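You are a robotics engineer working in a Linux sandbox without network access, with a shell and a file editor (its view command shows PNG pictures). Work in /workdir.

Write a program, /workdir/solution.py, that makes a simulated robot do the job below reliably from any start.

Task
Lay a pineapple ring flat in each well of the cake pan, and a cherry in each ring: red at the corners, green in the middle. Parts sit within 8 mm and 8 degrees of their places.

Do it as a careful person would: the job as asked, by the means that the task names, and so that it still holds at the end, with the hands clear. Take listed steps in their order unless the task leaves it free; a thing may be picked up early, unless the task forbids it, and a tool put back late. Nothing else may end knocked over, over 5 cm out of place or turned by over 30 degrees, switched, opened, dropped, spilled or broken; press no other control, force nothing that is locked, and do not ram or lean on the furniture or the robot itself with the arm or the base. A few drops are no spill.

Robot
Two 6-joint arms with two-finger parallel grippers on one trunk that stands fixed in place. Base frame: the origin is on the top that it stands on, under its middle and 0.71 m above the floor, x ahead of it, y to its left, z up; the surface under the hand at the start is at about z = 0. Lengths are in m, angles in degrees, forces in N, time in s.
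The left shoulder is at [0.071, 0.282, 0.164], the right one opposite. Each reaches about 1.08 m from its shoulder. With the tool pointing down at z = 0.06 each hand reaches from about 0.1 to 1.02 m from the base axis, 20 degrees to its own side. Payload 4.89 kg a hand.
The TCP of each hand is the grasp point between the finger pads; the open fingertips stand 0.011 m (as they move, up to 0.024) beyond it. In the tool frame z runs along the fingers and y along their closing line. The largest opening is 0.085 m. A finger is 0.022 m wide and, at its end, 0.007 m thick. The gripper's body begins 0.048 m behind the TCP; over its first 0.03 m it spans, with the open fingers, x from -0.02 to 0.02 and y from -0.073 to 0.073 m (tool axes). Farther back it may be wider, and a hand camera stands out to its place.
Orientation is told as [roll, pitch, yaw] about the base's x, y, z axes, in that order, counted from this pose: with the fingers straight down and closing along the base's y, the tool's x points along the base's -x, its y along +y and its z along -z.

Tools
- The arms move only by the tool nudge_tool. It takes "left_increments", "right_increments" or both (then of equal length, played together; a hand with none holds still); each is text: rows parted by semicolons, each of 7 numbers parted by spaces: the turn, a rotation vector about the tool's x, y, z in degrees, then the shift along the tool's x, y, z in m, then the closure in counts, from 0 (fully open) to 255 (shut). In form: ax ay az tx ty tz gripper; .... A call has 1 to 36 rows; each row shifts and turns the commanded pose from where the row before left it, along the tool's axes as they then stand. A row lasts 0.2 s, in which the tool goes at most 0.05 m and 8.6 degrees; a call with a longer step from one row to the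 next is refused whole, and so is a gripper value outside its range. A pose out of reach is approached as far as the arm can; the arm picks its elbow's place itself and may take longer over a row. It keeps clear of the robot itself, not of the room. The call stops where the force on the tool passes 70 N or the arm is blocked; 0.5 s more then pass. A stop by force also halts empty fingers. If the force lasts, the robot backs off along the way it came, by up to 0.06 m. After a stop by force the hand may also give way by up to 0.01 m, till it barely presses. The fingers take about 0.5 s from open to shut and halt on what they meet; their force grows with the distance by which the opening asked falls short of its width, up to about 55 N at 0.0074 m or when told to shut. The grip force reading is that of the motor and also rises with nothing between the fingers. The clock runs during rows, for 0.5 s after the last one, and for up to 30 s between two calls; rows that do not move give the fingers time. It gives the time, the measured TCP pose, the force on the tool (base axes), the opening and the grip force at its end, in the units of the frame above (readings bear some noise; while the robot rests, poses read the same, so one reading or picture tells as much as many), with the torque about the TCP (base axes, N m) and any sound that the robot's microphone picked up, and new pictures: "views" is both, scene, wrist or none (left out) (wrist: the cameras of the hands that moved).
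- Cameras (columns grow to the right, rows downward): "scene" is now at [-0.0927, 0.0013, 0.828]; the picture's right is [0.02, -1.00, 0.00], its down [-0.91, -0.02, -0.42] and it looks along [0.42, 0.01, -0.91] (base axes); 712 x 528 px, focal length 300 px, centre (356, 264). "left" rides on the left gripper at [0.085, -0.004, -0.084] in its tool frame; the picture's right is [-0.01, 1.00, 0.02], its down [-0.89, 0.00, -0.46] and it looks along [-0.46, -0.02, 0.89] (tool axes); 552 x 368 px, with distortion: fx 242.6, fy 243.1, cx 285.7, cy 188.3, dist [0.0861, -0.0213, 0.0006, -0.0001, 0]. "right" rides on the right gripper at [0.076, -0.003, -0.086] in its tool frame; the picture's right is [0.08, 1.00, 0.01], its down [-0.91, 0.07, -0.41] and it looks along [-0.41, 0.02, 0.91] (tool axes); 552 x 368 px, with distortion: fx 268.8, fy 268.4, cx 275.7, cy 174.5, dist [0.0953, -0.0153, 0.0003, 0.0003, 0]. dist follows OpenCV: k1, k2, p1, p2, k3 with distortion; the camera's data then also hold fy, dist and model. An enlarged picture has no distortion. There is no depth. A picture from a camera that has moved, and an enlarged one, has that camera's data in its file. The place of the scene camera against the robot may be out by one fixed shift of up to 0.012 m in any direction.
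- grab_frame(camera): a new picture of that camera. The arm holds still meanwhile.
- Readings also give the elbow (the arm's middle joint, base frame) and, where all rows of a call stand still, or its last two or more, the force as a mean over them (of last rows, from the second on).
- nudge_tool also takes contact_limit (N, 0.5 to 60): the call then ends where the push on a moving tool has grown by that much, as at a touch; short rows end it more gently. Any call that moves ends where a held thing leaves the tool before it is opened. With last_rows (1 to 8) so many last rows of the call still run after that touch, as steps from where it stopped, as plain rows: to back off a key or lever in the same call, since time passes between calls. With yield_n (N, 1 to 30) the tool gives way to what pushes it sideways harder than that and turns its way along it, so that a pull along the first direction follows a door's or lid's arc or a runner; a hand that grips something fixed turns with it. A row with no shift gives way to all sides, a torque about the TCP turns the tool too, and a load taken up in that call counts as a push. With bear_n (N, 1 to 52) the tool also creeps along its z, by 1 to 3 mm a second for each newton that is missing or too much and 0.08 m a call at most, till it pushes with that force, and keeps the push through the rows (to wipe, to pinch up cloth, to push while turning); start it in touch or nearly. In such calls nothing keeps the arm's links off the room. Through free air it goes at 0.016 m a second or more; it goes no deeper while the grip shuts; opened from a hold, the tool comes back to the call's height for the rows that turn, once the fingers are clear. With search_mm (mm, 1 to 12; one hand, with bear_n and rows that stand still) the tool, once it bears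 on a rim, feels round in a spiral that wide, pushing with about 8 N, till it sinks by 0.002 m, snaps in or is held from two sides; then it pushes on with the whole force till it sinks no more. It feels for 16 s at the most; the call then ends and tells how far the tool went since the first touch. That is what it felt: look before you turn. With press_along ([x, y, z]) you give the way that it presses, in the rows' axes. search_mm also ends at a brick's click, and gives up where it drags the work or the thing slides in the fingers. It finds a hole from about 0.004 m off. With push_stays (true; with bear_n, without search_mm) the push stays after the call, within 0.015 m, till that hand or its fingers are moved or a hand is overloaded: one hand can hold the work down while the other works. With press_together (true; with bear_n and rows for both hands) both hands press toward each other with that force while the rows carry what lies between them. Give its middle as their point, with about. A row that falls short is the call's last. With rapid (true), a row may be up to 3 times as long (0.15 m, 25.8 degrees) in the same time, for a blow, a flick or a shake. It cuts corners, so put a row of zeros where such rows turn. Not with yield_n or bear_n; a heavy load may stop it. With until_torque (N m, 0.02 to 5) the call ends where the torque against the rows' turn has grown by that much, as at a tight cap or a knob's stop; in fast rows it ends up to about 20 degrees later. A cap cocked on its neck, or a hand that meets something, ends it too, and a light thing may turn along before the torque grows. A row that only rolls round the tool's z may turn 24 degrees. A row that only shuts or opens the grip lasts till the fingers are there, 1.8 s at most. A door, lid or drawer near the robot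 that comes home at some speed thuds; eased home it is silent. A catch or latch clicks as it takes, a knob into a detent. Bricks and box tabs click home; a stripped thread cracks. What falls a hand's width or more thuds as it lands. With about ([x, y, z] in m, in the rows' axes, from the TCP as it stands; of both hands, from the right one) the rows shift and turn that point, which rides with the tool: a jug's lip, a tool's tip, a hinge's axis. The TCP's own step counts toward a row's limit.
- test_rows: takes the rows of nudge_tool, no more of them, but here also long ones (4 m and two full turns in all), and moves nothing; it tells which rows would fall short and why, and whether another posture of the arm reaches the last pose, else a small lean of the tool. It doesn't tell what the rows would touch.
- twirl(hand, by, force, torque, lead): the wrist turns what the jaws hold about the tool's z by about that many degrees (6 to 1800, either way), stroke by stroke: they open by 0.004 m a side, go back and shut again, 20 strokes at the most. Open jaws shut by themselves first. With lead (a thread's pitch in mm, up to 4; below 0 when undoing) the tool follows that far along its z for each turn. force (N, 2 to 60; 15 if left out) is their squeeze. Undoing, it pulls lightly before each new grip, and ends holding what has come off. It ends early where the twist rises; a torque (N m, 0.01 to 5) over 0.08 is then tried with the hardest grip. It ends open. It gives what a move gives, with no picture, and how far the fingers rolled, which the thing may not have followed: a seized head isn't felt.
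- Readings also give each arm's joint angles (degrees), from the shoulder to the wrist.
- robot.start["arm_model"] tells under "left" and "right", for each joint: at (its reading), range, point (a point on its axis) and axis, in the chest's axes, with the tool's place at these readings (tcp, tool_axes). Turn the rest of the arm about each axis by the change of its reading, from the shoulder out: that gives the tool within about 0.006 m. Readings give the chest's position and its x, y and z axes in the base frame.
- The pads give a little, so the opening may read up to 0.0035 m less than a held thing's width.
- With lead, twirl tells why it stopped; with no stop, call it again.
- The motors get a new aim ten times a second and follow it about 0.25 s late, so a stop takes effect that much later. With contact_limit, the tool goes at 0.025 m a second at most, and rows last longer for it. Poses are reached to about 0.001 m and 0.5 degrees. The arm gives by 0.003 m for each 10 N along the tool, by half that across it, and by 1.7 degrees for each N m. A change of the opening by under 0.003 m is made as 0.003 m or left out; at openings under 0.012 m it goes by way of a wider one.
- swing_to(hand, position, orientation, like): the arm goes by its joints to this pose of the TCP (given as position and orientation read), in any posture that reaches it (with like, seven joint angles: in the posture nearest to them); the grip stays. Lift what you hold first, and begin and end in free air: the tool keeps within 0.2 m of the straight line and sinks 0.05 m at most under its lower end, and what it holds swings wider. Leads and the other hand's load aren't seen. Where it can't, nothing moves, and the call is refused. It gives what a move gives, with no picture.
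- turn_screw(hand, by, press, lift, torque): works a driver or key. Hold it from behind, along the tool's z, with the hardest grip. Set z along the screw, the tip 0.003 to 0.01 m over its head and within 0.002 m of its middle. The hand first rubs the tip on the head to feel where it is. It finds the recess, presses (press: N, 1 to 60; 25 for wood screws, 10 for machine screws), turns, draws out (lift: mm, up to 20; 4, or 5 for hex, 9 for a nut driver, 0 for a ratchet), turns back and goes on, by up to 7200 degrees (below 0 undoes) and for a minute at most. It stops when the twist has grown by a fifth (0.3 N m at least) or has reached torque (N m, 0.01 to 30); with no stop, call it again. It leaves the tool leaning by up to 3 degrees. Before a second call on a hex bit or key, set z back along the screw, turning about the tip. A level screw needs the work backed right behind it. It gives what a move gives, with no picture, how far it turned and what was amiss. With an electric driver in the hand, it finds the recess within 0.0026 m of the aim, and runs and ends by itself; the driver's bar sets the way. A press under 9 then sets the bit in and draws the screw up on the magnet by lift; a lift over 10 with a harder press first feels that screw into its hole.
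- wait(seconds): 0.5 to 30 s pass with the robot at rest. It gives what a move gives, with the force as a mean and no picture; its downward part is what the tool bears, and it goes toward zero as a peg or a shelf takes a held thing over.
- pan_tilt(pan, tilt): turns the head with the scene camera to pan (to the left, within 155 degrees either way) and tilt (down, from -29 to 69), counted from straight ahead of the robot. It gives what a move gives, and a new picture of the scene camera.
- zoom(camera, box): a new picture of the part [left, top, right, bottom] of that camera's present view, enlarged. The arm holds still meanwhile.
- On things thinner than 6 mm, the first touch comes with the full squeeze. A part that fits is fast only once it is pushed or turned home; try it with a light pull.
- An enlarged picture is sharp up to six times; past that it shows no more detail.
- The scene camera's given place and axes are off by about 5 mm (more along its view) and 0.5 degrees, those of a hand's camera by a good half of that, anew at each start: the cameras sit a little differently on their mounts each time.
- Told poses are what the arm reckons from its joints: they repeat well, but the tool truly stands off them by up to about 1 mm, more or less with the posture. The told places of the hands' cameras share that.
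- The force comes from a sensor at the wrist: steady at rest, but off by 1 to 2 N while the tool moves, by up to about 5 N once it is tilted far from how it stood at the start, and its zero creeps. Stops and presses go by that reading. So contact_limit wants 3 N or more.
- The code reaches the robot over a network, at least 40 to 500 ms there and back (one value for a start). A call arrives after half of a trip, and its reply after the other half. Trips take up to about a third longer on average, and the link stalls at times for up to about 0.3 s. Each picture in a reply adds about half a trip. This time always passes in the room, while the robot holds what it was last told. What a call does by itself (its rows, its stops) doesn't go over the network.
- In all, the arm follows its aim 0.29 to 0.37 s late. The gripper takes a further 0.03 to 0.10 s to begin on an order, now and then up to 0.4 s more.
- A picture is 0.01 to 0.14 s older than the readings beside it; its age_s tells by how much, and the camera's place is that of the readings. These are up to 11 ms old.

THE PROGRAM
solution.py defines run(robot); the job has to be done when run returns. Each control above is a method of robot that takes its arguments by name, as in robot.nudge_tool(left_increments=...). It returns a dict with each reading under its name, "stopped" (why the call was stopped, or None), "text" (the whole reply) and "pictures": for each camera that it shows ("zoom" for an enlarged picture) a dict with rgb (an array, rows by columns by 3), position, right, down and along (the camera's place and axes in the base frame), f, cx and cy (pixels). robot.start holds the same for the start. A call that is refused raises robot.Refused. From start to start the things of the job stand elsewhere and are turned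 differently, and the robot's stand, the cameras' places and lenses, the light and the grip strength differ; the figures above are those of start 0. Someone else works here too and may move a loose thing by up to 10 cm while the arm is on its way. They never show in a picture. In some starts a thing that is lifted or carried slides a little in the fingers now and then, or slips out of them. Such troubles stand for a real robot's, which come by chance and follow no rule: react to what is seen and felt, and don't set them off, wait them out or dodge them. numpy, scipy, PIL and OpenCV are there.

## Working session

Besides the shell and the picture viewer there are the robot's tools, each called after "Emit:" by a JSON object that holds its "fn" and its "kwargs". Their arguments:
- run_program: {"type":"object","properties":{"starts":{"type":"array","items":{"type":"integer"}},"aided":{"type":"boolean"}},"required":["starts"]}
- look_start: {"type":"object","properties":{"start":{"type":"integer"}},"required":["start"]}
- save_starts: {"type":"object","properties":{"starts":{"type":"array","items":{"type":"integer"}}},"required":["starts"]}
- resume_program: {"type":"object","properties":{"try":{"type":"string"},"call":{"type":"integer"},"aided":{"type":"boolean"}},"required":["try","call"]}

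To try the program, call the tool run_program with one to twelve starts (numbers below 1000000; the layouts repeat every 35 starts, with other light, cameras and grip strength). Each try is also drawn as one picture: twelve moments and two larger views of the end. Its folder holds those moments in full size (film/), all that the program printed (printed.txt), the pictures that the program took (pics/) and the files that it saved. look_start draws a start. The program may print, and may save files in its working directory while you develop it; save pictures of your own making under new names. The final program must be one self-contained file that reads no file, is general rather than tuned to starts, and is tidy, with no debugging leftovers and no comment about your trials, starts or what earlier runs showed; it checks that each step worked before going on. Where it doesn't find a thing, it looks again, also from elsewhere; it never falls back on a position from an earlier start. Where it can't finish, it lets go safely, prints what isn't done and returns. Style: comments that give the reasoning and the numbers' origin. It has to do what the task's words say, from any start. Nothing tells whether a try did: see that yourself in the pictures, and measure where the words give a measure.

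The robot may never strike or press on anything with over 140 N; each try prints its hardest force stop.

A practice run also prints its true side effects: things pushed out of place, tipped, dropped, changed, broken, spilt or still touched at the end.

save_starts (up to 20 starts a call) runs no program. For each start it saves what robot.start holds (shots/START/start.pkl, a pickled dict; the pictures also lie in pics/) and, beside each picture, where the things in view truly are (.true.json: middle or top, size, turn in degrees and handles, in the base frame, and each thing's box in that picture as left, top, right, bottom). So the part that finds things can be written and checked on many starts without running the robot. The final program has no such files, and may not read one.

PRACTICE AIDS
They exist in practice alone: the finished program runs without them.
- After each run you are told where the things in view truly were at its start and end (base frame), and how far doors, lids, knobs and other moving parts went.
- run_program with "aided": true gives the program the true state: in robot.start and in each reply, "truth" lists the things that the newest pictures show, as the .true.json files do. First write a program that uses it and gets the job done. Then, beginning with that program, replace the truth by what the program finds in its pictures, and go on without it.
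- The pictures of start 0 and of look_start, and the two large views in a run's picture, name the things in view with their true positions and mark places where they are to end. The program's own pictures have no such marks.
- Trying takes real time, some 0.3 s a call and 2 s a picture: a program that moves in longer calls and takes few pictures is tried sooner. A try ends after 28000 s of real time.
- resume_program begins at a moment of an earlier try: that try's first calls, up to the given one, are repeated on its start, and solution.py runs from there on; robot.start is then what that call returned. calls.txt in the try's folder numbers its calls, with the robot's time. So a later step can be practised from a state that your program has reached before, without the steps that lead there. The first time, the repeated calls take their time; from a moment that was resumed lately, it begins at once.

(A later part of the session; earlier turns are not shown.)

```bash
cd /workdir && sed -n 1,520p solution.py
```

```text
"""Pineapple rings and cherries into the six wells of a cake pan.

Lengths are in m, angles in degrees, forces in N. A pose is (x, y, z, yaw, lean): the hand is turned
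by yaw about the vertical and leans about its closing line, so that the pads always stay upright.
"""
import itertools
from collections import namedtuple

import cv2
import numpy as np
from scipy import ndimage
from scipy.optimize import least_squares
from scipy.spatial.transform import Rotation

UP = np.array([0.0, 0.0, 1.0])

# Links of an arm, from robot.start["arm_model"]: upper arm, forearm, the hand's sideways offset from
# the first axis, the link between the wrist's axes, and from the wrist's centre to the TCP.
UPPER_ARM, FOREARM, SIDE_OFFSET, WRIST_LINK, HAND = 0.425, 0.392, 0.134, 0.100, 0.242
# The opening as read at 0 counts, and its change for each count.
WIDEST, PER_COUNT = 0.0852, 0.000334
PAD_HALF, PAD_THICK = 0.011, 0.007


class Trouble(Exception):
    """A step did not work; the job looks again and decides anew."""


def frames(poses):
    """The tool's axes (as columns) for one pose or many."""
    turn = Rotation.from_euler("ZY", np.asarray(poses, float)[..., 3:5], degrees=True)
    return turn.as_matrix() * [-1, 1, -1]


def raised(pose, by):
    return np.asarray(pose, float) + [0, 0, by, 0, 0]


def tip_reach(opening):
    """How far the fingertips stand beyond the TCP: they swing on 57.5 mm links, 11 mm open, 24 mm shut."""
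    return np.sqrt(0.0575 ** 2 - (opening / 2 - 0.0055) ** 2) - 0.033


def lowest_tip(pose, opening):
    """The height of the fingertips' lowest corner."""
    return pose[2] + (frames(pose) @ [-PAD_HALF, 0, tip_reach(opening)])[2]


def counts_for(opening):
    return int(np.clip(round((WIDEST - opening) / PER_COUNT), 0, 255))


def lost_hold(stopped):
    return bool(stopped) and "left the tool" in stopped


class Arm:
    """One arm: its commanded pose and opening, its latest readings, and its moves."""

    def __init__(self, robot, name):
        self.robot, self.name, self.reply = robot, name, robot.start
        self.base = np.add(robot.start["arm_model"][name]["point"][0], robot.start["chest position"])
        self.side = np.sign(self.base[1])
        self.counts = 0
        self.mount_error = np.zeros(6)
        self.sugar_tint = 0.0  # how red an empty well looks to its camera
        self.pose = np.zeros(5)
        self.take_measured_pose()

    def read(self, what):
        return np.array(self.reply[f"{self.name}_{what}"], float)

    @property
    def opening(self):
        return WIDEST - PER_COUNT * self.counts

    def measured_axes(self):
        return Rotation.from_euler("xyz", self.read("orientation"), degrees=True).as_matrix() * [-1, 1, -1]

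    def take_measured_pose(self):
        _, lean, yaw = self.read("orientation")
        yaw += 360 * round((self.pose[3] - yaw) / 360)
        self.pose = np.r_[self.read("position"), yaw, lean]
        self.axes = self.measured_axes()

    def rows(self, poses):
        """Text for nudge_tool that leads from the commanded pose through these poses."""
        rows, position, axes = [], self.pose[:3], self.axes
        for pose in poses:
            turn = Rotation.from_matrix(axes.T @ frames(pose)).as_rotvec(degrees=True)
            shift = axes.T @ (pose[:3] - position)
            rows.append(" ".join(f"{v:.6f}" for v in (*turn, *shift)) + f" {self.counts}")
            position, axes = pose[:3], frames(pose)
        return "; ".join(rows)

    def steps(self, way, stride=0.04, turn=8.0, ease=(0.4,)):
        """Cut a way into rows, with a short one at each corner so that nothing is jerked."""
        poses, start = [], self.pose
        for end in np.asarray(way, float):
            change = end - start
            size = max(np.linalg.norm(change[:3]) / stride, np.linalg.norm(change[3:]) / turn)
            if size > 1e-3:
                shares = np.r_[ease, np.ones(int(np.ceil(size - 2 * sum(ease)))), ease]
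                poses += [start + change * share for share in np.cumsum(shares) / shares.sum()]
            start = end
        return poses

    def note(self, reply, goal):
        """Keep track of the commanded pose, from which the next rows count. Returns why the call ended early."""
        self.reply = reply
        self.pose, self.axes = np.array(goal, float), frames(goal)
        askew = np.degrees(Rotation.from_matrix(self.axes.T @ self.measured_axes()).magnitude())
        miss = np.linalg.norm(self.read("position") - self.pose[:3])
        # The arm settles within 1 mm and 0.5 degrees; a larger miss means that the reckoning has drifted.
        if askew > 0.6:
            self.take_measured_pose()
        elif reply["stopped"] or miss > 0.001:
            self.pose[:3] = self.read("position")
        short = miss > (0.002 if "out of reach" in reply["text"] else 0.015) or askew > 3
        return reply["stopped"] or (f"the {self.name} arm fell short" if short else None)

    def move(self, way, stride=0.04, opening=None, look=False, **options):
        """Move along a way. Returns why it ended early, or None."""
        if opening is not None:
            self.counts = counts_for(opening)
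        poses = self.steps(way, stride)
        # Rows at rest let the arm, which lags 0.37 s, settle before the picture.
        poses += [poses[-1] if poses else self.pose] * 2
        while poses:
            part, poses = poses[:36], poses[36:]
            views = "wrist" if look and not poses else "none"
            reply = self.robot.nudge_tool(**{f"{self.name}_increments": self.rows(part)}, views=views, **options)
            if stopped := self.note(reply, part[-1]):
                return stopped
        return None

    def follow(self, way, **options):
        """Move along a way on which nothing should stop the arm."""
        stopped = self.move(way, **options)
        if lost_hold(stopped):  # as is told when both fingertips part from what they touched
            stopped = self.move(way, **options)
        if stopped:
            raise Trouble(stopped)

    def touch_down(self, goal, stride=0.002):
        """Go over a pose and slowly down to it. Returns the height at which the fingertips met something, or None."""
        for _ in range(4):
            stopped = self.move([np.r_[goal[:2], self.pose[2], goal[3:]], goal], stride, contact_limit=3)
            if not lost_hold(stopped):
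                break
        return lowest_tip(np.r_[self.read("position"), goal[3:]], self.opening) if stopped else None

    def settle(self, goal):
        """Take up the last millimetre by which the arm stops beside a pose."""
        for _ in range(3):
            miss = goal[:3] - self.read("position")
            if np.linalg.norm(miss) > 0.0005:
                self.move([self.pose + [*miss * 0.7, 0, 0]])

    def pinch(self, opening, run_up):
        """Close to this opening from one that is wider by run_up, as the jaws make no step under 3 mm.

        Returns the grip's reading.
        """
        self.counts = counts_for(opening)
        rows = [f"0 0 0 0 0 0 {counts}" for counts in [counts_for(opening + run_up)] * 2 + [self.counts] * 2]
        self.reply = self.robot.nudge_tool(**{f"{self.name}_increments": "; ".join(rows)})
        if self.reply["stopped"]:
            self.move([])
        return float(self.read("grasp_force"))

    def can_follow(self, way):
        """Ask the robot whether the arm gets along this way without meeting itself."""
        for stride in (0.05, 0.08, 0.12, 0.2, 0.4):
            if len(poses := self.steps(way, stride, 300 * stride, ease=())) <= 36:
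                break
        if not poses:
            return True
        try:
            return "fall short" not in self.robot.test_rows(**{f"{self.name}_increments": self.rows(poses)})["text"]
        except self.robot.Refused:
            return False


def move_together(arms, ways, views="none"):
    """Both arms follow their ways in the same calls."""
    steps = [arm.steps(way) for arm, way in zip(arms, ways)]
    count = max(map(len, steps)) + 2
    steps = [poses + [np.array(way[-1], float)] * (count - len(poses)) for poses, way in zip(steps, ways)]
    for first in range(0, count, 36):
        parts = [poses[first:first + 36] for poses in steps]
        rows = {f"{arm.name}_increments": arm.rows(part) for arm, part in zip(arms, parts)}
        reply = arms[0].robot.nudge_tool(**rows, views=views if first + 36 >= count else "none")
        for stopped in [arm.note(reply, part[-1]) for arm, part in zip(arms, parts)]:
            if stopped:
                raise Trouble(stopped)


# --------------------------------------------------------------------------------------------- seeing

# The kit changes size as a whole, so its widths are told as shares of the distance between two wells
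# (measured in enlarged pictures). They only start the fits; the real sizes are measured.
RIM, RING, CHERRY = 0.4545, 0.306, 0.107  # radii
HOLE = 0.415  # of the ring's radius
RING_HEIGHT, CHERRY_HEIGHT = 0.445, 0.65  # of a well's depth
GRID = np.array([(i, j) for i in (-1, 0, 1) for j in (-0.5, 0.5)])
PAN_HALF = np.array([1.73, 1.05])


class View:
    """A picture with the camera's place; for a hand camera, also the hand's pose and what its fingers hide."""

    def __init__(self, picture, arm=None):
        self.picture, self.arm = picture, arm
        self.told_axes = Rotation.from_matrix([picture[k] for k in ("right", "down", "along")]).as_matrix()
        self.image = cv2.GaussianBlur(picture["rgb"].astype(np.float32), (0, 0), 0.7)
        self.focal = np.array([picture["f"], picture.get("fy", picture["f"])])
        self.middle = np.array([picture["cx"], picture["cy"]]) - 0.5
        self.lens = np.array(picture.get("dist", np.zeros(5)), float)
        self.clear = np.zeros(self.image.shape[:2], np.uint8)
        self.clear[3:-3, 3:-3] = 1
        self.correct(arm.mount_error if arm else np.zeros(6))
        if arm:
            self.tcp, self.tool, self.opening = arm.read("position"), arm.measured_axes(), float(arm.read("width"))
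            self.hide_fingers()

    def correct(self, error):
        """Apply the mount's error: a shift and a rotation vector (radians), in the camera's axes."""
        self.position = self.picture["position"] + error[:3] @ self.told_axes
        self.axes = Rotation.from_rotvec(error[3:]).as_matrix() @ self.told_axes

    def hull(self, points):
        return cv2.convexHull(np.clip(self.project(points), -2000, 2000).astype(np.int32))

    def hide(self, points):
        cv2.fillConvexPoly(self.clear, self.hull(points), 0)

    def hide_fingers(self):
        """Cross-sections (half width, inner y, outer y, z) of a finger and its links, 2 mm oversize."""
        gap, tip = self.opening / 2 - 0.0015, tip_reach(self.opening) + 0.002
        pad = [(0.013, gap, gap + 0.012, tip), (0.013, gap, gap + 0.023, tip - 0.04)]
        links = [(0.018, gap, gap + 0.03, tip - 0.036), (0.022, 0.008, 0.082, -0.06)]
        for side, part in itertools.product((-1, 1), (pad, links)):
            corners = [(x, side * y, z) for half, *ys, z in part for x in (-half, half) for y in ys]
            self.hide(self.tcp + np.array(corners) @ self.tool.T)

    def project(self, points):
        seen = (points - self.position) @ self.axes.T
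        depth = np.maximum(seen[..., 2], 1e-3)
        x, y = seen[..., 0] / depth, seen[..., 1] / depth
        k1, k2, p1, p2, _ = self.lens
        x, y = np.clip(x, -4, 4), np.clip(y, -4, 4)
        r2 = np.minimum(x * x + y * y, 3.0)  # the lens model folds back outside the picture
        grow = 1 + k1 * r2 + k2 * r2 * r2
        bent = [x * grow + 2 * p1 * x * y + p2 * (r2 + 2 * x * x), y * grow + p1 * (r2 + 2 * y * y) + 2 * p2 * x * y]
        return np.stack(bent, -1) * self.focal + self.middle

    def colours(self, pixels):
        return cv2.remap(self.image, pixels.astype(np.float32), None, cv2.INTER_LINEAR, borderMode=cv2.BORDER_REPLICATE)

    def pick(self, image, pixels):
        rows, columns = self.clear.shape
        spot = np.clip(np.rint(pixels), 0, [columns - 1, rows - 1]).astype(int)
        return image[spot[..., 1], spot[..., 0]]

    def shows(self, pixels):
        return self.pick(self.clear, pixels) > 0

    def from_above(self, spots, z):
        """The picture redrawn on a level grid, as logarithms so that light and colour cast drop out of edges."""
        pixels = self.project(np.dstack([spots, np.full(spots.shape[:2], z)]))
        return np.log(self.colours(pixels) + 10), self.shows(pixels)


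def level_grid(low, high, cell):
    return np.stack(np.meshgrid(*(np.arange(a, b, cell) for a, b in zip(low, high)), indexing="ij"), -1)


def turned(points, yaw):
    c, s = np.cos(np.radians(yaw)), np.sin(np.radians(yaw))
    return np.asarray(points) @ np.array([[c, s], [-s, c]])


def apart(a, b):
    """Distance as seen from above."""
    return np.linalg.norm(np.asarray(a)[..., :2] - np.asarray(b)[..., :2], axis=-1)


def tint(rgb, kind):
    """How strongly a colour is that of a part: about 1 for the part, 0 or less for steel."""
    r, g, b = np.moveaxis(np.log(rgb + 10), -1, 0)
    if kind == "red":
        return 1.3 * (r - g - 0.3 * np.maximum(g - b, 0) - 0.2)
    if kind == "green":
        return 1.5 * np.minimum(g - r, g - b + 0.2)
    return 1.5 * (g - b) - 2.5 * np.maximum(np.abs(r - g - 0.12) - 0.15, 0)


def circle(centre, radius, count=48):
    """Points, tangents and outward directions of a level circle."""
    angle = np.linspace(0, 2 * np.pi, count, endpoint=False)
    outward = np.c_[np.cos(angle), np.sin(angle), np.zeros(count)]
    return centre + radius * outward, np.cross(UP, outward), outward


def find_edges(view, points, tangents, reach):
    """For each point of an outline, the strongest change of colour within reach pixels across it."""
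    pixels = view.project(points)
    along = view.project(points + 1e-4 * tangents) - pixels
    along /= np.linalg.norm(along, axis=1, keepdims=True) + 1e-12
    across = along[:, ::-1] * [1, -1]
    offsets = np.arange(-reach - 1, reach + 1.01, 0.5)
    line = pixels[:, None] + offsets[:, None] * across[:, None]
    profile = sum(view.colours(line + k * along[:, None]) for k in (-1, 0, 1)) / 3
    change = np.linalg.norm(profile[:, 2:] - profile[:, :-2], axis=2)
    best = change[:, 1:-1].argmax(1) + 1
    before, peak, after = (change[np.arange(len(points)), best + k] for k in (-1, 0, 1))
    offset = offsets[best + 1] + 0.25 * np.clip((after - before) / (2 * peak - before - after + 1e-6), -1, 1)
    contrast = peak / (profile.mean((1, 2)) + 20)
    # Grain alone gives a contrast of about 0.03; a slope that still rises at the window's end is no edge.
    weight = np.clip((contrast - 0.03) / 0.09, 0, 1) * (peak >= np.maximum(before, after))
    return pixels + offset[:, None] * across, across, weight


def fit_outline(outline, guess, spread, reaches=(5, 3, 2)):
    """Fit a model to the edges in the pictures.

    outline(values) lists (view, points, tangents, visible); spread says how far each value may stray from
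    its guess (0 holds it). Returns the values and the share of the visible outline that lies on an edge.
    """
    guess, spread = np.array(guess, float), np.array(spread, float)
    free = np.diag(spread)[spread > 0]
    strayed, support = np.zeros(len(free)), 0.0
    for reach in reaches:
        parts = outline(guess + strayed @ free)
        visible = np.concatenate([part[3] for part in parts])
        if visible.sum() < 10:
            return guess, 0.0
        found = [find_edges(view, points, tangents, reach) for view, points, tangents, _ in parts]
        edge, across, weight = (np.concatenate(column)[visible] for column in zip(*found))

        def misses(s):
            pixels = np.concatenate([view.project(points) for view, points, *_ in outline(guess + s @ free)])
            return ((pixels[visible] - edge) * across).sum(1)

        def residuals(s):
            # Cauchy weighting, so that shadows, glints and neighbours do not pull the fit.
            miss = misses(s) / (reach / 4)
            return np.r_[weight * np.sign(miss) * np.sqrt(np.log1p(miss ** 2)), s]

        strayed = least_squares(residuals, strayed, method="lm", max_nfev=12 * (len(free) + 1), ftol=1e-4).x
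        support = np.mean((np.abs(misses(strayed)) < 1.0) & (weight > 0.1))
    return guess + strayed @ free, support


def circle_evidence(view, spots, z, radii):
    """For each radius: how well the edges round each spot follow a circle (up to 1), and the share in view."""
    cell = spots[1, 0, 0] - spots[0, 0, 0]
    image, shown = view.from_above(spots, z)
    dx, dy = np.gradient(cv2.GaussianBlur(image, (0, 0), 0.8), axis=(0, 1))
    energy = (dx * dx + dy * dy).sum(2)
    scale = shown / (energy + 3 * np.median(energy[shown]) + 1e-6) if shown.any() else 0 * energy
    # Doubling the edge's angle makes light-on-dark and dark-on-light count alike.
    cos2, sin2 = (dx * dx - dy * dy).sum(2) * scale, 2 * (dx * dy).sum(2) * scale
    for radius in radii:
        size = int(radius / cell) + 3
        x, y = np.mgrid[-size:size + 1, -size:size + 1]
        band = np.exp(-(np.hypot(x, y) - radius / cell) ** 2)
        angle = 2 * np.arctan2(y, x)
        sums = [cv2.filter2D(a.astype(np.float32), -1, b * band / band.sum(), borderType=cv2.BORDER_CONSTANT)
                for a, b in ((cos2, np.cos(angle)), (sin2, np.sin(angle)), (shown, 1))]
        yield sums[0] + sums[1], sums[2]


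def peaks(score, least, width):
    """Indices of the local maxima above least, the best first."""
    found = np.argwhere((score > least) & (score == cv2.dilate(score, np.ones((width, width), np.uint8))))
    return found[np.argsort(-score[tuple(found.T)])]


class Pan:
    """The pan's middle, the height of its top, its turn, the distance between wells and a rim's radius."""

    def __init__(self, values):
        self.values = np.array(values, float)
        self.centre, (self.top, self.yaw, self.pitch, self.rim) = self.values[:3], self.values[2:]
        self.wells = self.centre + np.c_[turned(GRID * self.pitch, self.yaw), np.zeros(6)]

    def outline(self, view):
        points, tangents, _ = circle(self.wells[:, None], self.rim)
        points = points.reshape(-1, 3)
        return view, points, np.tile(tangents, (6, 1)), view.shows(view.project(points))

    def fitted(self, views, spread, reaches=(5, 3, 2)):
        values, support = fit_outline(lambda v: [Pan(v).outline(view) for view in views], self.values, spread, reaches)
        return Pan(values), support

    def well_at(self, point):
        distance = apart(self.wells, point)
        return int(distance.argmin()) if distance.min() < self.rim else None

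    def outside(self, points):
        """How far points lie beyond the pan's edge; below 0 over the pan."""
        local = turned(np.asarray(points)[..., :2] - self.centre[:2], -self.yaw)
        return (np.abs(local) - PAN_HALF * self.pitch).max(-1)

    def gap(self, points):
        """About how far points are from the pan's metal. A well narrows by 0.3 mm for each mm of depth."""
        depth = self.top - points[..., 2]
        in_well = self.rim - 0.3 * depth - apart(points[..., None, :], self.wells).min(-1)
        return np.max([-depth, self.outside(points), in_well], 0)

    def hides(self, view, points):
        """Whether the line of sight to each point passes through the pan's top sheet."""
        share = (self.top - points[:, 2:]) / (view.position[2] - points[:, 2:])
        through = points + share * (view.position - points)
        open_well = apart(through[:, None], self.wells).min(1) < self.rim - 0.002
        return (share[:, 0] > 0.005) & (self.outside(through) < 0.002) & ~open_well


def search_pan(views, low, high, top, pitches):
    """The best grid of two by three rims in this area of the table, or None."""
    cell = 0.0025
    spots = level_grid(low, high, cell)
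    yaws = np.arange(0, 180, 2.0)
    best, best_score = None, 0.0
    evidence = [circle_evidence(view, spots, top, RIM * np.array(pitches)) for view in views]
    for pitch, *found in zip(pitches, *evidence):
        # A rim that should be in view and is not counts against a grid; one out of view counts nothing.
        score = sum(cv2.dilate(rims, np.ones((2, 2))) - 0.25 * shown for rims, shown in found)
        score /= np.maximum(sum(shown for _, shown in found), 1)
        nodes = np.array([turned(GRID * pitch / cell, yaw) for yaw in yaws])
        for well, place in itertools.product(peaks(score, 0.1, 9)[:6], range(6)):
            middles = well - nodes[:, place]
            cells = np.moveaxis(middles[:, None] + nodes, -1, 0)
            totals = ndimage.map_coordinates(score, cells, order=1).sum(1)
            if totals.max() > best_score:
                k, best_score = totals.argmax(), totals.max()
                best = Pan([*(spots[0, 0] + middles[k] * cell), top, yaws[k], pitch, RIM * pitch])
    return best


def calibrate(views, pan):
    """Find how a hand camera really sits, from pictures of the pan taken with the hand turned.

    The pan must come out at one place in all of them. That leaves only the camera's height on the hand
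    open. Returns the mount's error, the pan, and how well they fit.
    """
    def outline(values):
        for view in views:
            view.correct(values[:6])
        return [Pan(values[6:]).outline(view) for view in views]

    spread = [0.005] * 6 + [0.01, 0.01, 0.02, 3, 0.005, 0.003]
    values, support = fit_outline(outline, np.r_[np.zeros(6), pan.values], spread, (12, 8, 5, 3, 2))
    return values[:6], Pan(values[6:]), support


class Part:
    """A ring or a cherry: its middle, radius and height, and its tilt as a rotation vector (radians)."""

    def __init__(self, kind, values, support=0.0):
        self.kind, self.values, self.support = kind, np.r_[values, 0.0, 0.0][:7], support
        self.place, (self.radius, self.height) = self.values[:3], self.values[3:5]
        self.axes = cv2.Rodrigues(np.r_[self.values[5:], 0])[0]
        self.tilt = np.degrees(np.hypot(*self.values[5:]))
        self.is_ring = kind == "ring"
        extent = self.height / 2 * abs(self.axes[2, 2]) + self.radius * np.hypot(*self.axes[:2, 2])
        self.foot, self.top = self.place[2] - extent, self.place[2] + extent

    def moved_to(self, place):
        return Part(self.kind, [*place, *self.values[3:]], self.support)

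    def ring_edges(self, eye):
        height = 0.78 * self.height  # its edges are rounded, so they show a little inside its faces
        for radius, sign in ((self.radius, 1), (self.radius * HOLE, -1)):
            top, tangents, outward = circle(UP * height / 2, radius, 48 if sign > 0 else 24)
            bottom = top - height * UP
            sight = eye - top
            # The angle under which the wall shows. Under 0.03 rad (8 pixels) its two edges get mixed up.
            wall = sign * height * (sight * outward).sum(1) / (sight * sight).sum(1)
            yield top, tangents, (wall < 0.003) | (wall > 0.03)
            through = bottom + (eye - bottom) * height / (eye[2] + height / 2)
            yield bottom, tangents, (wall > 0.03) & (sign * (apart(through, UP) - radius) > 0)

    def cherry_edges(self, eye):
        # A cherry is nearly a ball, a little flattened: its outline is that of a ball in stretched space.
        size = np.array([self.radius, self.radius, self.height / 2])
        eye = eye / size
        facing = Rotation.from_euler("ZY", [np.arctan2(eye[1], eye[0]), np.arctan2(apart(eye, UP), eye[2])])
        _, tangents, outward = circle(np.zeros(3), 1, 32)
        points = eye / (eye @ eye) + np.sqrt(max(1 - 1 / (eye @ eye), 0)) * facing.apply(outward)
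        yield points * size, facing.apply(tangents), np.ones(32, bool)

    def outline(self, view, pan=None):
        eye = (view.position - self.place) @ self.axes
        edges = self.ring_edges(eye) if self.is_ring else self.cherry_edges(eye)
        points, tangents, visible = (np.concatenate(column) for column in zip(*edges))
        points, tangents = self.place + points @ self.axes.T, tangents @ self.axes.T
        visible = visible & view.shows(view.project(points))
        return view, points, tangents, visible & ~pan.hides(view, points) if pan else visible

    def fitted(self, views, pan=None, z=0.0, radius=0.0, tilt=0.0, reaches=(5, 3, 2)):
        """Fit to the pictures; z, radius and tilt say how far those may stray."""
        spread = [0.005, 0.005, z, radius, 0] + [np.radians(tilt) * self.is_ring] * 2
        values, support = fit_outline(lambda v: [Part(self.kind, v).outline(view, pan) for view in views],
                                      self.values, spread, reaches)
        return Part(self.kind, values, support)

    def tint_in(self, view):
        """How strongly the part's face has its colour in this picture."""
        middle = UP * self.height / 2 * self.is_ring
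        shares = (0.6, 0.8) if self.is_ring else (0.3, 0.6)
        points = np.concatenate([circle(middle, self.radius * share, 16)[0] for share in shares])
        pixels = view.project(self.place + points @ self.axes.T)
        shown = view.shows(pixels)
        return np.median(tint(view.colours(pixels[None])[0], self.kind)[shown]) if shown.sum() >= 6 else 0.0

    def stands_out(self, view):
        """How much more of a cherry's colour lies just inside its outline than just outside (up to 1)."""
```

Emit:
{"fn": "run_program", "kwargs": {"starts": [3502,3506,3507,3511,3512,3515,3517,3520,3521,3523,3526,3531]}}

```text
start 3502: the program ran to its end; ended at 731 s after 324 calls; force stops 0; side effects: none; picture: runs/037_start3502/film.png
truly, at the start (base frame, m): grey cake pan middle [0.219, -0.085, 0.013], turned 48.0 degrees; pineapple ring middle [0.218, 0.288, 0.008], turned 76.0 degrees; pineapple ring middle [0.197, 0.207, 0.008], turned 123.0 degrees; pineapple ring middle [0.299, 0.267, 0.008], turned 170.0 degrees; pineapple ring middle [0.279, 0.187, 0.008], turned -143.0 degrees; pineapple ring middle [0.38, 0.246, 0.008], turned -96.0 degrees; pineapple ring middle [0.36, 0.166, 0.008], turned -49.0 degrees; red cherry middle [0.237, -0.312, 0.01], turned 117.0 degrees; green cherry middle [0.292, -0.41, 0.01], turned -125.0 degrees; red cherry middle [0.271, -0.383, 0.01], turned 37.0 degrees; green cherry middle [0.303, -0.322, 0.01], turned -57.0 degrees; red cherry middle [0.332, -0.352, 0.01], turned 22.0 degrees; lid middle [0.614, 0.263, 0.093], turned 149.0 degrees; lid middle [0.372, -0.549, 0.087], turned -22.0 degrees; tea tin middle [0.614, 0.263, 0.048], turned 149.0 degrees; cake leaflet middle [0.507, -0.105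, 0.126], turned -102.0 degrees
truly, at the end (base frame, m): grey cake pan middle [0.219, -0.084, 0.013], turned 48.0 degrees; pineapple ring middle [0.187, -0.055, 0.008], turned 76.0 degrees; pineapple ring middle [0.133, -0.119, 0.008], turned 123.0 degrees; pineapple ring middle [0.307, -0.049, 0.008], turned 168.0 degrees; pineapple ring middle [0.196, -0.175, 0.008], turned -143.0 degrees; pineapple ring middle [0.246, 0.005, 0.008], turned -97.0 degrees; pineapple ring middle [0.253, -0.111, 0.008], turned -51.0 degrees; red cherry middle [0.307, -0.049, 0.01], turned 117.0 degrees; green cherry middle [0.253, -0.112, 0.01], turned -125.0 degrees; red cherry middle [0.246, 0.006, 0.01], turned 122.0 degrees; red cherry middle [0.132, -0.118, 0.01], turned 83.0 degrees; green cherry middle [0.187, -0.056, 0.01], turned -56.0 degrees; red cherry middle [0.196, -0.176, 0.01], turned 55.0 degrees
truly, parts that move: microwave start button slides from 0 (shut) to 2 (open) mm: -0 at the start, -0 to -0 on the way, -0 at the end
Done: each well holds its ring and its cherry.

start 3506: the program ran to its end; ended at 888 s after 354 calls; force stops 0; side effects: none; picture: runs/037_start3506/film.png
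truly, at the start (base frame, m): grey cake pan middle [0.311, -0.035, 0.011], turned 137.0 degrees; pineapple ring middle [0.246, 0.328, 0.006], turned 96.0 degrees; pineapple ring middle [0.255, 0.238, 0.006], turned 143.0 degrees; pineapple ring middle [0.339, 0.337, 0.006], turned -170.0 degrees; pineapple ring middle [0.348, 0.247, 0.006], turned -123.0 degrees; pineapple ring middle [0.431, 0.347, 0.006], turned -76.0 degrees; pineapple ring middle [0.44, 0.256, 0.006], turned -29.0 degrees; green cherry middle [0.3, -0.341, 0.009], turned -122.0 degrees; red cherry middle [0.289, -0.378, 0.009], turned 166.0 degrees; red cherry middle [0.265, -0.32, 0.009], turned -72.0 degrees; lid middle [0.599, -0.391, 0.108], turned 51.0 degrees; lid middle [0.425, -0.398, 0.108], turned 24.0 degrees; tea tin middle [0.599, -0.391, 0.056], turned 51.0 degrees; cake leaflet middle [0.611, -0.025, 0.125], turned -93.0 degrees; tea tin middle [0.425, -0.398, 0.056], turned 24.0 degrees; large steel tray middle [0.343, 0.292, 0.0], turned -84.0 degrees
truly, at the end (base frame, m): grey cake pan middle [0.311, -0.035, 0.011], turned 137.0 degrees; pineapple ring middle [0.277, -0.072, 0.006], turned 95.0 degrees; pineapple ring middle [0.35, -0.139, 0.006], turned 143.0 degrees; pineapple ring middle [0.204, -0.004, 0.006], turned -170.0 degrees; pineapple ring middle [0.418, -0.066, 0.006], turned -123.0 degrees; pineapple ring middle [0.271, 0.069, 0.006], turned -76.0 degrees; pineapple ring middle [0.345, 0.001, 0.006], turned -29.0 degrees; red cherry middle [0.418, -0.067, 0.009], turned 66.0 degrees; green cherry middle [0.346, 0.001, 0.009], turned -123.0 degrees; red cherry middle [0.271, 0.069, 0.009], turned 168.0 degrees; red cherry middle [0.349, -0.14, 0.009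], turned 11.0 degrees; green cherry middle [0.278, -0.073, 0.009], turned -1.0 degrees; red cherry middle [0.205, -0.004, 0.009], turned -73.0 degrees
Looking again: a red cherry is not where it was
Done: each well holds its ring and its cherry.

start 3507: the program ran to its end; ended at 774 s after 330 calls; force stops 0; side effects: none; picture: runs/037_start3507/film.png
truly, at the start (base frame, m): grey cake pan middle [0.301, 0.001, 0.012], turned 175.0 degrees; pineapple ring middle [0.196, 0.445, 0.007], turned 105.0 degrees; pineapple ring middle [0.224, 0.34, 0.007], turned 152.0 degrees; pineapple ring middle [0.288, 0.469, 0.007], turned -161.0 degrees; pineapple ring middle [0.315, 0.364, 0.007], turned -114.0 degrees; pineapple ring middle [0.38, 0.493, 0.007], turned -67.0 degrees; pineapple ring middle [0.407, 0.388, 0.007], turned -20.0 degrees; red cherry middle [0.369, -0.233, 0.01], turned -4.0 degrees; green cherry middle [0.377, -0.297, 0.01], turned 37.0 degrees; red cherry middle [0.298, -0.322, 0.01], turned 15.0 degrees; red cherry middle [0.31, -0.267, 0.01], turned 76.0 degrees; green cherry middle [0.254, -0.277, 0.01], turned 46.0 degrees; red cherry middle [0.258, -0.358, 0.01], turned 80.0 degrees; cake leaflet middle [0.632, -0.029, 0.131], turned -87.0 degrees; tumbler middle [0.585, -0.43, 0.045], turned -112.0 degrees; small steel tray middle [0.309, -0.291, -0.001], turned -77.0 degrees
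truly, at the end (base frame, m): grey cake pan middle [0.301, 0.001, 0.012], turned 175.0 degrees; pineapple ring middle [0.411, 0.044, 0.006], turned 45.0 degrees; pineapple ring middle [0.402, -0.061, 0.006], turned 150.0 degrees; pineapple ring middle [0.202, 0.062, 0.006], turned -162.0 degrees; pineapple ring middle [0.193, -0.041, 0.006], turned -114.0 degrees; pineapple ring middle [0.308, 0.052, 0.006], turned -69.0 degrees; pineapple ring middle [0.297, -0.051, 0.006], turned -20.0 degrees; red cherry middle [0.201, 0.062, 0.01], turned -1.0 degrees; green cherry middle [0.297, -0.051, 0.01], turned 40.0 degrees; red cherry middle [0.193, -0.042, 0.01], turned 16.0 degrees; red cherry middle [0.41, 0.045, 0.01], turned 76.0 degrees; green cherry middle [0.307, 0.053, 0.01], turned 47.0 degrees; red cherry middle [0.402, -0.06, 0.01], turned 79.0 degrees
Done: each well holds its ring and its cherry.

start 3511: the program ran to its end; ended at 732 s after 328 calls; force stops 0; side effects: none; picture: runs/037_start3511/film.png
truly, at the start (base frame, m): grey cake pan middle [0.301, -0.11, 0.008], turned 8.0 degrees; pineapple ring middle [0.087, 0.265, 0.003], turned 96.0 degrees; pineapple ring middle [0.097, 0.163, 0.003], turned 143.0 degrees; pineapple ring middle [0.187, 0.275, 0.003], turned -170.0 degrees; pineapple ring middle [0.197, 0.173, 0.003], turned -123.0 degrees; pineapple ring middle [0.288, 0.284, 0.003], turned -76.0 degrees; pineapple ring middle [0.297, 0.183, 0.003], turned -29.0 degrees; red cherry middle [0.342, -0.406, 0.006], turned -73.0 degrees; green cherry middle [0.286, -0.337, 0.006], turned 159.0 degrees; red cherry middle [0.264, -0.417, 0.006], turned 142.0 degrees; red cherry middle [0.42, -0.421, 0.006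], turned -22.0 degrees; green cherry middle [0.377, -0.364, 0.006], turned 82.0 degrees; red cherry middle [0.336, -0.332, 0.006], turned 94.0 degrees; cake leaflet middle [0.588, -0.02, 0.137], turned -80.0 degrees; small steel tray middle [0.338, -0.388, -0.004], turned -88.0 degrees
truly, at the end (base frame, m): grey cake pan middle [0.301, -0.11, 0.008], turned 8.0 degrees; pineapple ring middle [0.198, -0.077, 0.003], turned 95.0 degrees; pineapple ring middle [0.211, -0.171, 0.003], turned 143.0 degrees; pineapple ring middle [0.294, -0.062, 0.003], turned -170.0 degrees; pineapple ring middle [0.309, -0.157, 0.003], turned -123.0 degrees; pineapple ring middle [0.389, -0.048, 0.003], turned -76.0 degrees; pineapple ring middle [0.405, -0.144, 0.003], turned -30.0 degrees; red cherry middle [0.211, -0.171, 0.006], turned -72.0 degrees; green cherry middle [0.296, -0.062, 0.006], turned 158.0 degrees; red cherry middle [0.198, -0.077, 0.006], turned 142.0 degrees; red cherry middle [0.406, -0.143, 0.006], turned -22.0 degrees; green cherry middle [0.311, -0.157, 0.006], turned 81.0 degrees; red cherry middle [0.389, -0.048, 0.006], turned 95.0 degrees
Done: each well holds its ring and its cherry.

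start 3512: the program ran to its end; ended at 781 s after 305 calls; force stops 0; side effects: none; picture: runs/037_start3512/film.png
truly, at the start (base frame, m): grey cake pan middle [0.31, 0.084, 0.01], turned -92.0 degrees; pineapple ring middle [0.239, 0.472, 0.003], turned 93.0 degrees; pineapple ring middle [0.245, 0.372, 0.003], turned 140.0 degrees; pineapple ring middle [0.339, 0.478, 0.003], turned -173.0 degrees; pineapple ring middle [0.345, 0.378, 0.003], turned -126.0 degrees; pineapple ring middle [0.44, 0.483, 0.003], turned -79.0 degrees; pineapple ring middle [0.446, 0.384, 0.003], turned -32.0 degrees; red cherry middle [0.281, -0.287, 0.007], turned -7.0 degrees; green cherry middle [0.414, -0.328, 0.007], turned 166.0 degrees; red cherry middle [0.323, -0.32, 0.007], turned 111.0 degrees; red cherry middle [0.355, -0.309, 0.007], turned -101.0 degrees; green cherry middle [0.419, -0.224, 0.007], turned -84.0 degrees; red cherry middle [0.362, -0.243, 0.007], turned 14.0 degrees; microwave start button middle [0.222, 0.807, 0.221], slid to -0.0 (shut 0.0, open 0.002); lid middle [0.168, 0.61, 0.091], turned 39.0 degrees; microwave stop button middle [0.222, 0.853, 0.221], slid to -0.0 (shut 0.0, open 0.002)
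truly, at the end (base frame, m): grey cake pan middle [0.311, 0.089, 0.01], turned -92.0 degrees; pineapple ring middle [0.362, 0.086, 0.004], turned 77.0 degrees; pineapple ring middle [0.253, -0.012, 0.004], turned 140.0 degrees; pineapple ring middle [0.263, 0.196, 0.004], turned -173.0 degrees; pineapple ring middle [0.36, -0.016, 0.004], turned -126.0 degrees; pineapple ring middle [0.364, 0.191, 0.004], turned -79.0 degrees; pineapple ring middle [0.259, 0.09, 0.004], turned -31.0 degrees; red cherry middle [0.365, 0.191, 0.007], turned -5.0 degrees; green cherry middle [0.362, 0.086, 0.007], turned 165.0 degrees; red cherry middle [0.36, -0.017, 0.007], turned 109.0 degrees; red cherry middle [0.255, -0.013, 0.007], turned -101.0 degrees; green cherry middle [0.261, 0.089, 0.007], turned -100.0 degrees; red cherry middle [0.265, 0.196, 0.007], turned 14.0 degrees
truly, parts that move: microwave start button slides from 0 (shut) to 2 (open) mm: -0 at the start, -0 to -0 on the way, -0 at the end; microwave stop button slides from 0 (shut) to 2 (open) mm: -0 at the start, -0 to -0 on the way, -0 at the end
Done: each well holds its ring and its cherry.

start 3515: the program ran to its end; ended at 690 s after 301 calls; force stops 0; side effects: none; picture: runs/037_start3515/film.png
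truly, at the start (base frame, m): grey cake pan middle [0.239, -0.097, 0.01], turned -148.0 degrees; pineapple ring middle [0.257, 0.238, 0.005], turned 97.0 degrees; pineapple ring middle [0.267, 0.151, 0.005], turned 144.0 degrees; pineapple ring middle [0.342, 0.248, 0.005], turned -169.0 degrees; pineapple ring middle [0.352, 0.16, 0.005], turned -122.0 degrees; pineapple ring middle [0.427, 0.257, 0.005], turned -75.0 degrees; pineapple ring middle [0.437, 0.17, 0.005], turned -28.0 degrees; red cherry middle [0.25, -0.334, 0.008], turned -164.0 degrees; green cherry middle [0.326, -0.378, 0.008], turned 12.0 degrees; red cherry middle [0.27, -0.366, 0.008], turned 80.0 degrees; red cherry middle [0.328, -0.32, 0.008], turned -136.0 degrees; green cherry middle [0.37, -0.373, 0.008], turned 126.0 degrees; red cherry middle [0.363, -0.321, 0.008], turned -159.0 degrees; cake leaflet middle [0.587, -0.112, 0.122], turned -95.0 degrees; large steel tray middle [0.347, 0.204, -0.001], turned -83.0 degrees; small steel tray middle [0.315, -0.354, -0.001], turned -95.0 degrees
truly, at the end (base frame, m): grey cake pan middle [0.239, -0.1, 0.01], turned -147.0 degrees; pineapple ring middle [0.342, -0.088, 0.005], turned 97.0 degrees; pineapple ring middle [0.138, -0.114, 0.005], turned 144.0 degrees; pineapple ring middle [0.264, -0.138, 0.005], turned -168.0 degrees; pineapple ring middle [0.188, -0.191, 0.005], turned -121.0 degrees; pineapple ring middle [0.292, -0.012, 0.005], turned -75.0 degrees; pineapple ring middle [0.215, -0.063, 0.005], turned -28.0 degrees; red cherry middle [0.292, -0.012, 0.008], turned -164.0 degrees; green cherry middle [0.215, -0.063, 0.008], turned 13.0 degrees; red cherry middle [0.343, -0.088, 0.008], turned 79.0 degrees; red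 cherry middle [0.138, -0.113, 0.008], turned -136.0 degrees; green cherry middle [0.264, -0.138, 0.008], turned 124.0 degrees; red cherry middle [0.188, -0.19, 0.008], turned -145.0 degrees
Done: each well holds its ring and its cherry.

start 3517: the program ran to its end; ended at 815 s after 313 calls; force stops 0; side effects: none; picture: runs/037_start3517/film.png
truly, at the start (base frame, m): grey cake pan middle [0.326, -0.076, 0.011], turned -178.0 degrees; pineapple ring middle [0.157, 0.289, 0.005], turned 98.0 degrees; pineapple ring middle [0.17, 0.191, 0.005], turned 145.0 degrees; pineapple ring middle [0.259, 0.303, 0.005], turned -168.0 degrees; pineapple ring middle [0.273, 0.204, 0.005], turned -121.0 degrees; pineapple ring middle [0.362, 0.316, 0.005], turned -74.0 degrees; pineapple ring middle [0.375, 0.218, 0.005], turned -27.0 degrees; red cherry middle [0.243, -0.304, 0.009], turned -153.0 degrees; green cherry middle [0.29, -0.367, 0.009], turned 152.0 degrees; red cherry middle [0.346, -0.346, 0.009], turned 49.0 degrees; red cherry middle [0.393, -0.333, 0.009], turned -156.0 degrees; green cherry middle [0.371, -0.258, 0.009], turned -172.0 degrees; red cherry middle [0.306, -0.301, 0.009], turned 74.0 degrees; small steel tray middle [0.324, -0.309, -0.002], turned -70.0 degrees; cake leaflet middle [0.641, -0.078, 0.135], turned -85.0 degrees; lid middle [0.228, -0.54, 0.093], turned -143.0 degrees
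truly, at the end (base frame, m): grey cake pan middle [0.326, -0.076, 0.011], turned -178.0 degrees; pineapple ring middle [0.429, -0.02, 0.005], turned 98.0 degrees; pineapple ring middle [0.432, -0.124, 0.005], turned 144.0 degrees; pineapple ring middle [0.221, -0.028, 0.005], turned -168.0 degrees; pineapple ring middle [0.227, -0.133, 0.005], turned -121.0 degrees; pineapple ring middle [0.326, -0.026, 0.005], turned -75.0 degrees; pineapple ring middle [0.331, -0.13, 0.005], turned -28.0 degrees; red cherry middle [0.222, -0.028, 0.009], turned -153.0 degrees; green cherry middle [0.33, -0.128, 0.009], turned 152.0 degrees; red cherry middle [0.432, -0.123, 0.009], turned 48.0 degrees; red cherry middle [0.227, -0.131, 0.009], turned -157.0 degrees; green cherry middle [0.326, -0.024, 0.009], turned -172.0 degrees; red cherry middle [0.429, -0.019, 0.009], turned 74.0 degrees
truly, parts that move: microwave start button slides from 0 (shut) to 2 (open) mm: -0 at the start, -0 to -0 on the way, -0 at the end
Done: each well holds its ring and its cherry.

start 3520: the program ran to its end; ended at 811 s after 326 calls; force stops 0; side effects: none; picture: runs/037_start3520/film.png
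truly, at the start (base frame, m): grey cake pan middle [0.266, 0.008, 0.009], turned -91.0 degrees; pineapple ring middle [0.27, 0.419, 0.003], turned 76.0 degrees; pineapple ring middle [0.243, 0.314, 0.003], turned 123.0 degrees; pineapple ring middle [0.36, 0.396, 0.003], turned 170.0 degrees; pineapple ring middle [0.334, 0.291, 0.003], turned -143.0 degrees; pineapple ring middle [0.451, 0.373, 0.003], turned -96.0 degrees; pineapple ring middle [0.424, 0.268, 0.003], turned -49.0 degrees; red cherry middle [0.222, -0.319, 0.006], turned -17.0 degrees; green cherry middle [0.301, -0.346, 0.006], turned 133.0 degrees; red cherry middle [0.286, -0.385, 0.006], turned 91.0 degrees; red cherry middle [0.344, -0.312, 0.006], turned 88.0 degrees; green cherry middle [0.338, -0.264, 0.006], turned 175.0 degrees; red cherry middle [0.275, -0.319, 0.006], turned -134.0 degrees; tumbler middle [0.59, -0.352, 0.04], turned -86.0 degrees; lid middle [0.427, -0.458, 0.106], turned 30.0 degrees; cake leaflet middle [0.612, 0.024, 0.123], turned -95.0 degrees
truly, at the end (base frame, m): grey cake pan middle [0.266, 0.008, 0.009], turned -91.0 degrees; pineapple ring middle [0.321, 0.111, 0.003], turned 76.0 degrees; pineapple ring middle [0.214, 0.009, 0.003], turned 123.0 degrees; pineapple ring middle [0.218, 0.113, 0.003], turned 170.0 degrees; pineapple ring middle [0.316, -0.098, 0.003], turned -142.0 degrees; pineapple ring middle [0.316, 0.008, 0.003], turned -98.0 degrees; pineapple ring middle [0.213, -0.095, 0.003], turned -48.0 degrees; red cherry middle [0.316, -0.098, 0.006], turned -16.0 degrees; green cherry middle [0.317, 0.008, 0.006], turned 134.0 degrees; red cherry middle [0.213, -0.096, 0.006], turned 91.0 degrees; red cherry middle [0.219, 0.113, 0.006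], turned 77.0 degrees; green cherry middle [0.215, 0.009, 0.006], turned 176.0 degrees; red cherry middle [0.321, 0.111, 0.006], turned -133.0 degrees
Done: each well holds its ring and its cherry.

start 3521: the program ran to its end; ended at 754 s after 320 calls; force stops 0; side effects: none; picture: runs/037_start3521/film.png
truly, at the start (base frame, m): grey cake pan middle [0.349, -0.016, 0.013], turned -99.0 degrees; pineapple ring middle [0.352, 0.401, 0.006], turned 81.0 degrees; pineapple ring middle [0.335, 0.296, 0.006], turned 128.0 degrees; pineapple ring middle [0.449, 0.385, 0.006], turned 175.0 degrees; pineapple ring middle [0.432, 0.279, 0.006], turned -138.0 degrees; pineapple ring middle [0.546, 0.369, 0.006], turned -91.0 degrees; pineapple ring middle [0.529, 0.263, 0.006], turned -44.0 degrees; red cherry middle [0.177, -0.244, 0.01], turned 78.0 degrees; green cherry middle [0.227, -0.262, 0.01], turned -48.0 degrees; red cherry middle [0.156, -0.31, 0.01], turned -14.0 degrees; red cherry middle [0.262, -0.344, 0.01], turned -95.0 degrees; green cherry middle [0.267, -0.27, 0.01], turned -67.0 degrees; red cherry middle [0.193, -0.304, 0.01], turned 32.0 degrees; cake leaflet middle [0.6, -0.181, 0.133], turned -99.0 degrees; lid middle [0.657, 0.171, 0.095], turned 88.0 degrees; spice jar middle [0.657, 0.171, 0.048], turned 88.0 degrees
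truly, at the end (base frame, m): grey cake pan middle [0.35, -0.016, 0.013], turned -99.0 degrees; pineapple ring middle [0.313, 0.1, 0.007], turned 81.0 degrees; pineapple ring middle [0.296, -0.008, 0.007], turned 128.0 degrees; pineapple ring middle [0.418, 0.082, 0.007], turned 175.0 degrees; pineapple ring middle [0.385, -0.13, 0.007], turned -138.0 degrees; pineapple ring middle [0.403, -0.022, 0.007], turned -92.0 degrees; pineapple ring middle [0.281, -0.114, 0.007], turned -31.0 degrees; red cherry middle [0.419, 0.082, 0.01], turned 138.0 degrees; green cherry middle [0.403, -0.024, 0.01], turned -45.0 degrees; red cherry middle [0.387, -0.131, 0.01], turned 0.0 degrees; red cherry middle [0.282, -0.113, 0.01], turned -96.0 degrees; green cherry middle [0.297, -0.008, 0.01], turned -67.0 degrees; red cherry middle [0.315, 0.1, 0.01], turned 32.0 degrees
Done: each well holds its ring and its cherry.

start 3523: the program ran to its end; ended at 739 s after 313 calls; force stops 0; side effects: none; picture: runs/037_start3523/film.png
truly, at the start (base frame, m): grey cake pan middle [0.334, -0.085, 0.013], turned -92.0 degrees; pineapple ring middle [0.199, 0.278, 0.007], turned 108.0 degrees; pineapple ring middle [0.228, 0.191, 0.007], turned 155.0 degrees; pineapple ring middle [0.284, 0.306, 0.007], turned -158.0 degrees; pineapple ring middle [0.313, 0.22, 0.007], turned -111.0 degrees; pineapple ring middle [0.37, 0.335, 0.007], turned -64.0 degrees; pineapple ring middle [0.399, 0.248, 0.007], turned -17.0 degrees; red cherry middle [0.427, -0.373, 0.01], turned 47.0 degrees; green cherry middle [0.281, -0.387, 0.01], turned 124.0 degrees; red cherry middle [0.29, -0.438, 0.01], turned 90.0 degrees; red cherry middle [0.392, -0.422, 0.01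], turned -179.0 degrees; green cherry middle [0.346, -0.356, 0.01], turned 63.0 degrees; red cherry middle [0.335, -0.439, 0.01], turned -84.0 degrees; lid middle [0.635, -0.466, 0.093], turned 149.0 degrees; lid middle [0.595, 0.313, 0.097], turned -106.0 degrees; spice jar middle [0.635, -0.466, 0.047], turned 149.0 degrees
truly, at the end (base frame, m): grey cake pan middle [0.334, -0.085, 0.013], turned -92.0 degrees; pineapple ring middle [0.283, -0.083, 0.007], turned 108.0 degrees; pineapple ring middle [0.381, -0.19, 0.007], turned 155.0 degrees; pineapple ring middle [0.39, 0.015, 0.007], turned -158.0 degrees; pineapple ring middle [0.279, -0.186, 0.007], turned -110.0 degrees; pineapple ring middle [0.287, 0.018, 0.007], turned -65.0 degrees; pineapple ring middle [0.386, -0.088, 0.007], turned -16.0 degrees; red cherry middle [0.288, 0.019, 0.01], turned 47.0 degrees; green cherry middle [0.283, -0.082, 0.01], turned 124.0 degrees; red cherry middle [0.278, -0.185, 0.01], turned 91.0 degrees; red cherry middle [0.39, 0.016, 0.01], turned 180.0 degrees; green cherry middle [0.386, -0.087, 0.01], turned 62.0 degrees; red cherry middle [0.381, -0.19, 0.01], turned -82.0 degrees
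Done: each well holds its ring and its cherry.

start 3526: the program ran to its end; ended at 824 s after 362 calls; force stops 0; side effects: none; picture: runs/037_start3526/film.png
truly, at the start (base frame, m): grey cake pan middle [0.296, 0.051, 0.01], turned 96.0 degrees; pineapple ring middle [0.192, 0.436, 0.005], turned 91.0 degrees; pineapple ring middle [0.193, 0.348, 0.005], turned 138.0 degrees; pineapple ring middle [0.276, 0.438, 0.005], turned -175.0 degrees; pineapple ring middle [0.278, 0.349, 0.005], turned -128.0 degrees; pineapple ring middle [0.361, 0.439, 0.005], turned -81.0 degrees; pineapple ring middle [0.362, 0.35, 0.005], turned -34.0 degrees; red cherry middle [0.415, -0.223, 0.008], turned 156.0 degrees; green cherry middle [0.321, -0.252, 0.008], turned -47.0 degrees; red cherry middle [0.337, -0.288, 0.008], turned 163.0 degrees; red cherry middle [0.454, -0.283, 0.008], turned 69.0 degrees; green cherry middle [0.375, -0.284, 0.008], turned 72.0 degrees; red cherry middle [0.365, -0.248, 0.008], turned -39.0 degrees; cake leaflet middle [0.567, 0.084, 0.119], turned -81.0 degrees; small steel tray middle [0.386, -0.272, -0.001], turned -84.0 degrees; large steel tray middle [0.277, 0.393, -0.001], turned -89.0 degrees
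truly, at the end (base frame, m): grey cake pan middle [0.236, 0.055, 0.01], turned 96.0 degrees; pineapple ring middle [0.273, 0.153, 0.005], turned 31.0 degrees; pineapple ring middle [0.189, 0.05, 0.005], turned 137.0 degrees; pineapple ring middle [0.178, 0.142, 0.005], turned -176.0 degrees; pineapple ring middle [0.292, -0.033, 0.005], turned -128.0 degrees; pineapple ring middle [0.282, 0.059, 0.005], turned -82.0 degrees; pineapple ring middle [0.2, -0.044, 0.005], turned -34.0 degrees; red cherry middle [0.178, 0.142, 0.008], turned 157.0 degrees; green cherry middle [0.188, 0.051, 0.008], turned -47.0 degrees; red cherry middle [0.2, -0.045, 0.008], turned 164.0 degrees; red cherry middle [0.292, -0.033, 0.008], turned 69.0 degrees; green cherry middle [0.283, 0.058, 0.008], turned 70.0 degrees; red cherry middle [0.273, 0.153, 0.008], turned -39.0 degrees
Looking again: the pan is not where it was
Done: each well holds its ring and its cherry.

start 3531: the program ran to its end; ended at 717 s after 310 calls; force stops 0; side effects: none; picture: runs/037_start3531/film.png
truly, at the start (base frame, m): grey cake pan middle [0.391, -0.071, 0.013], turned -88.0 degrees; pineapple ring middle [0.199, 0.292, 0.008], turned 91.0 degrees; pineapple ring middle [0.202, 0.188, 0.008], turned 138.0 degrees; pineapple ring middle [0.303, 0.294, 0.008], turned -175.0 degrees; pineapple ring middle [0.306, 0.191, 0.008], turned -128.0 degrees; pineapple ring middle [0.408, 0.296, 0.008], turned -81.0 degrees; pineapple ring middle [0.41, 0.193, 0.008], turned -34.0 degrees; red cherry middle [0.403, -0.351, 0.011], turned -68.0 degrees; green cherry middle [0.253, -0.381, 0.011], turned -168.0 degrees; red cherry middle [0.241, -0.415, 0.011], turned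 113.0 degrees; red cherry middle [0.317, -0.427, 0.011], turned -115.0 degrees; green cherry middle [0.375, -0.451, 0.011], turned 98.0 degrees; red cherry middle [0.33, -0.379, 0.011], turned -36.0 degrees; cake leaflet middle [0.635, -0.021, 0.132], turned -87.0 degrees; small steel tray middle [0.325, -0.404, 0.002], turned -97.0 degrees; stoneware crock middle [0.516, -0.578, 0.055], turned -42.0 degrees
truly, at the end (base frame, m): grey cake pan middle [0.391, -0.071, 0.013], turned -88.0 degrees; pineapple ring middle [0.34, 0.024, 0.008], turned 90.0 degrees; pineapple ring middle [0.441, -0.07, 0.008], turned 139.0 degrees; pineapple ring middle [0.438, 0.028, 0.008], turned -175.0 degrees; pineapple ring middle [0.444, -0.168, 0.008], turned -127.0 degrees; pineapple ring middle [0.343, -0.073, 0.008], turned -97.0 degrees; pineapple ring middle [0.346, -0.173, 0.008], turned -33.0 degrees; red cherry middle [0.439, 0.03, 0.011], turned -83.0 degrees; green cherry middle [0.441, -0.07, 0.011], turned -168.0 degrees; red cherry middle [0.443, -0.167, 0.011], turned -143.0 degrees; red cherry middle [0.346, -0.172, 0.011], turned -99.0 degrees; green cherry middle [0.343, -0.073, 0.011], turned 99.0 degrees; red cherry middle [0.339, 0.024, 0.011], turned -34.0 degrees
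Done: each well holds its ring and its cherry.
```

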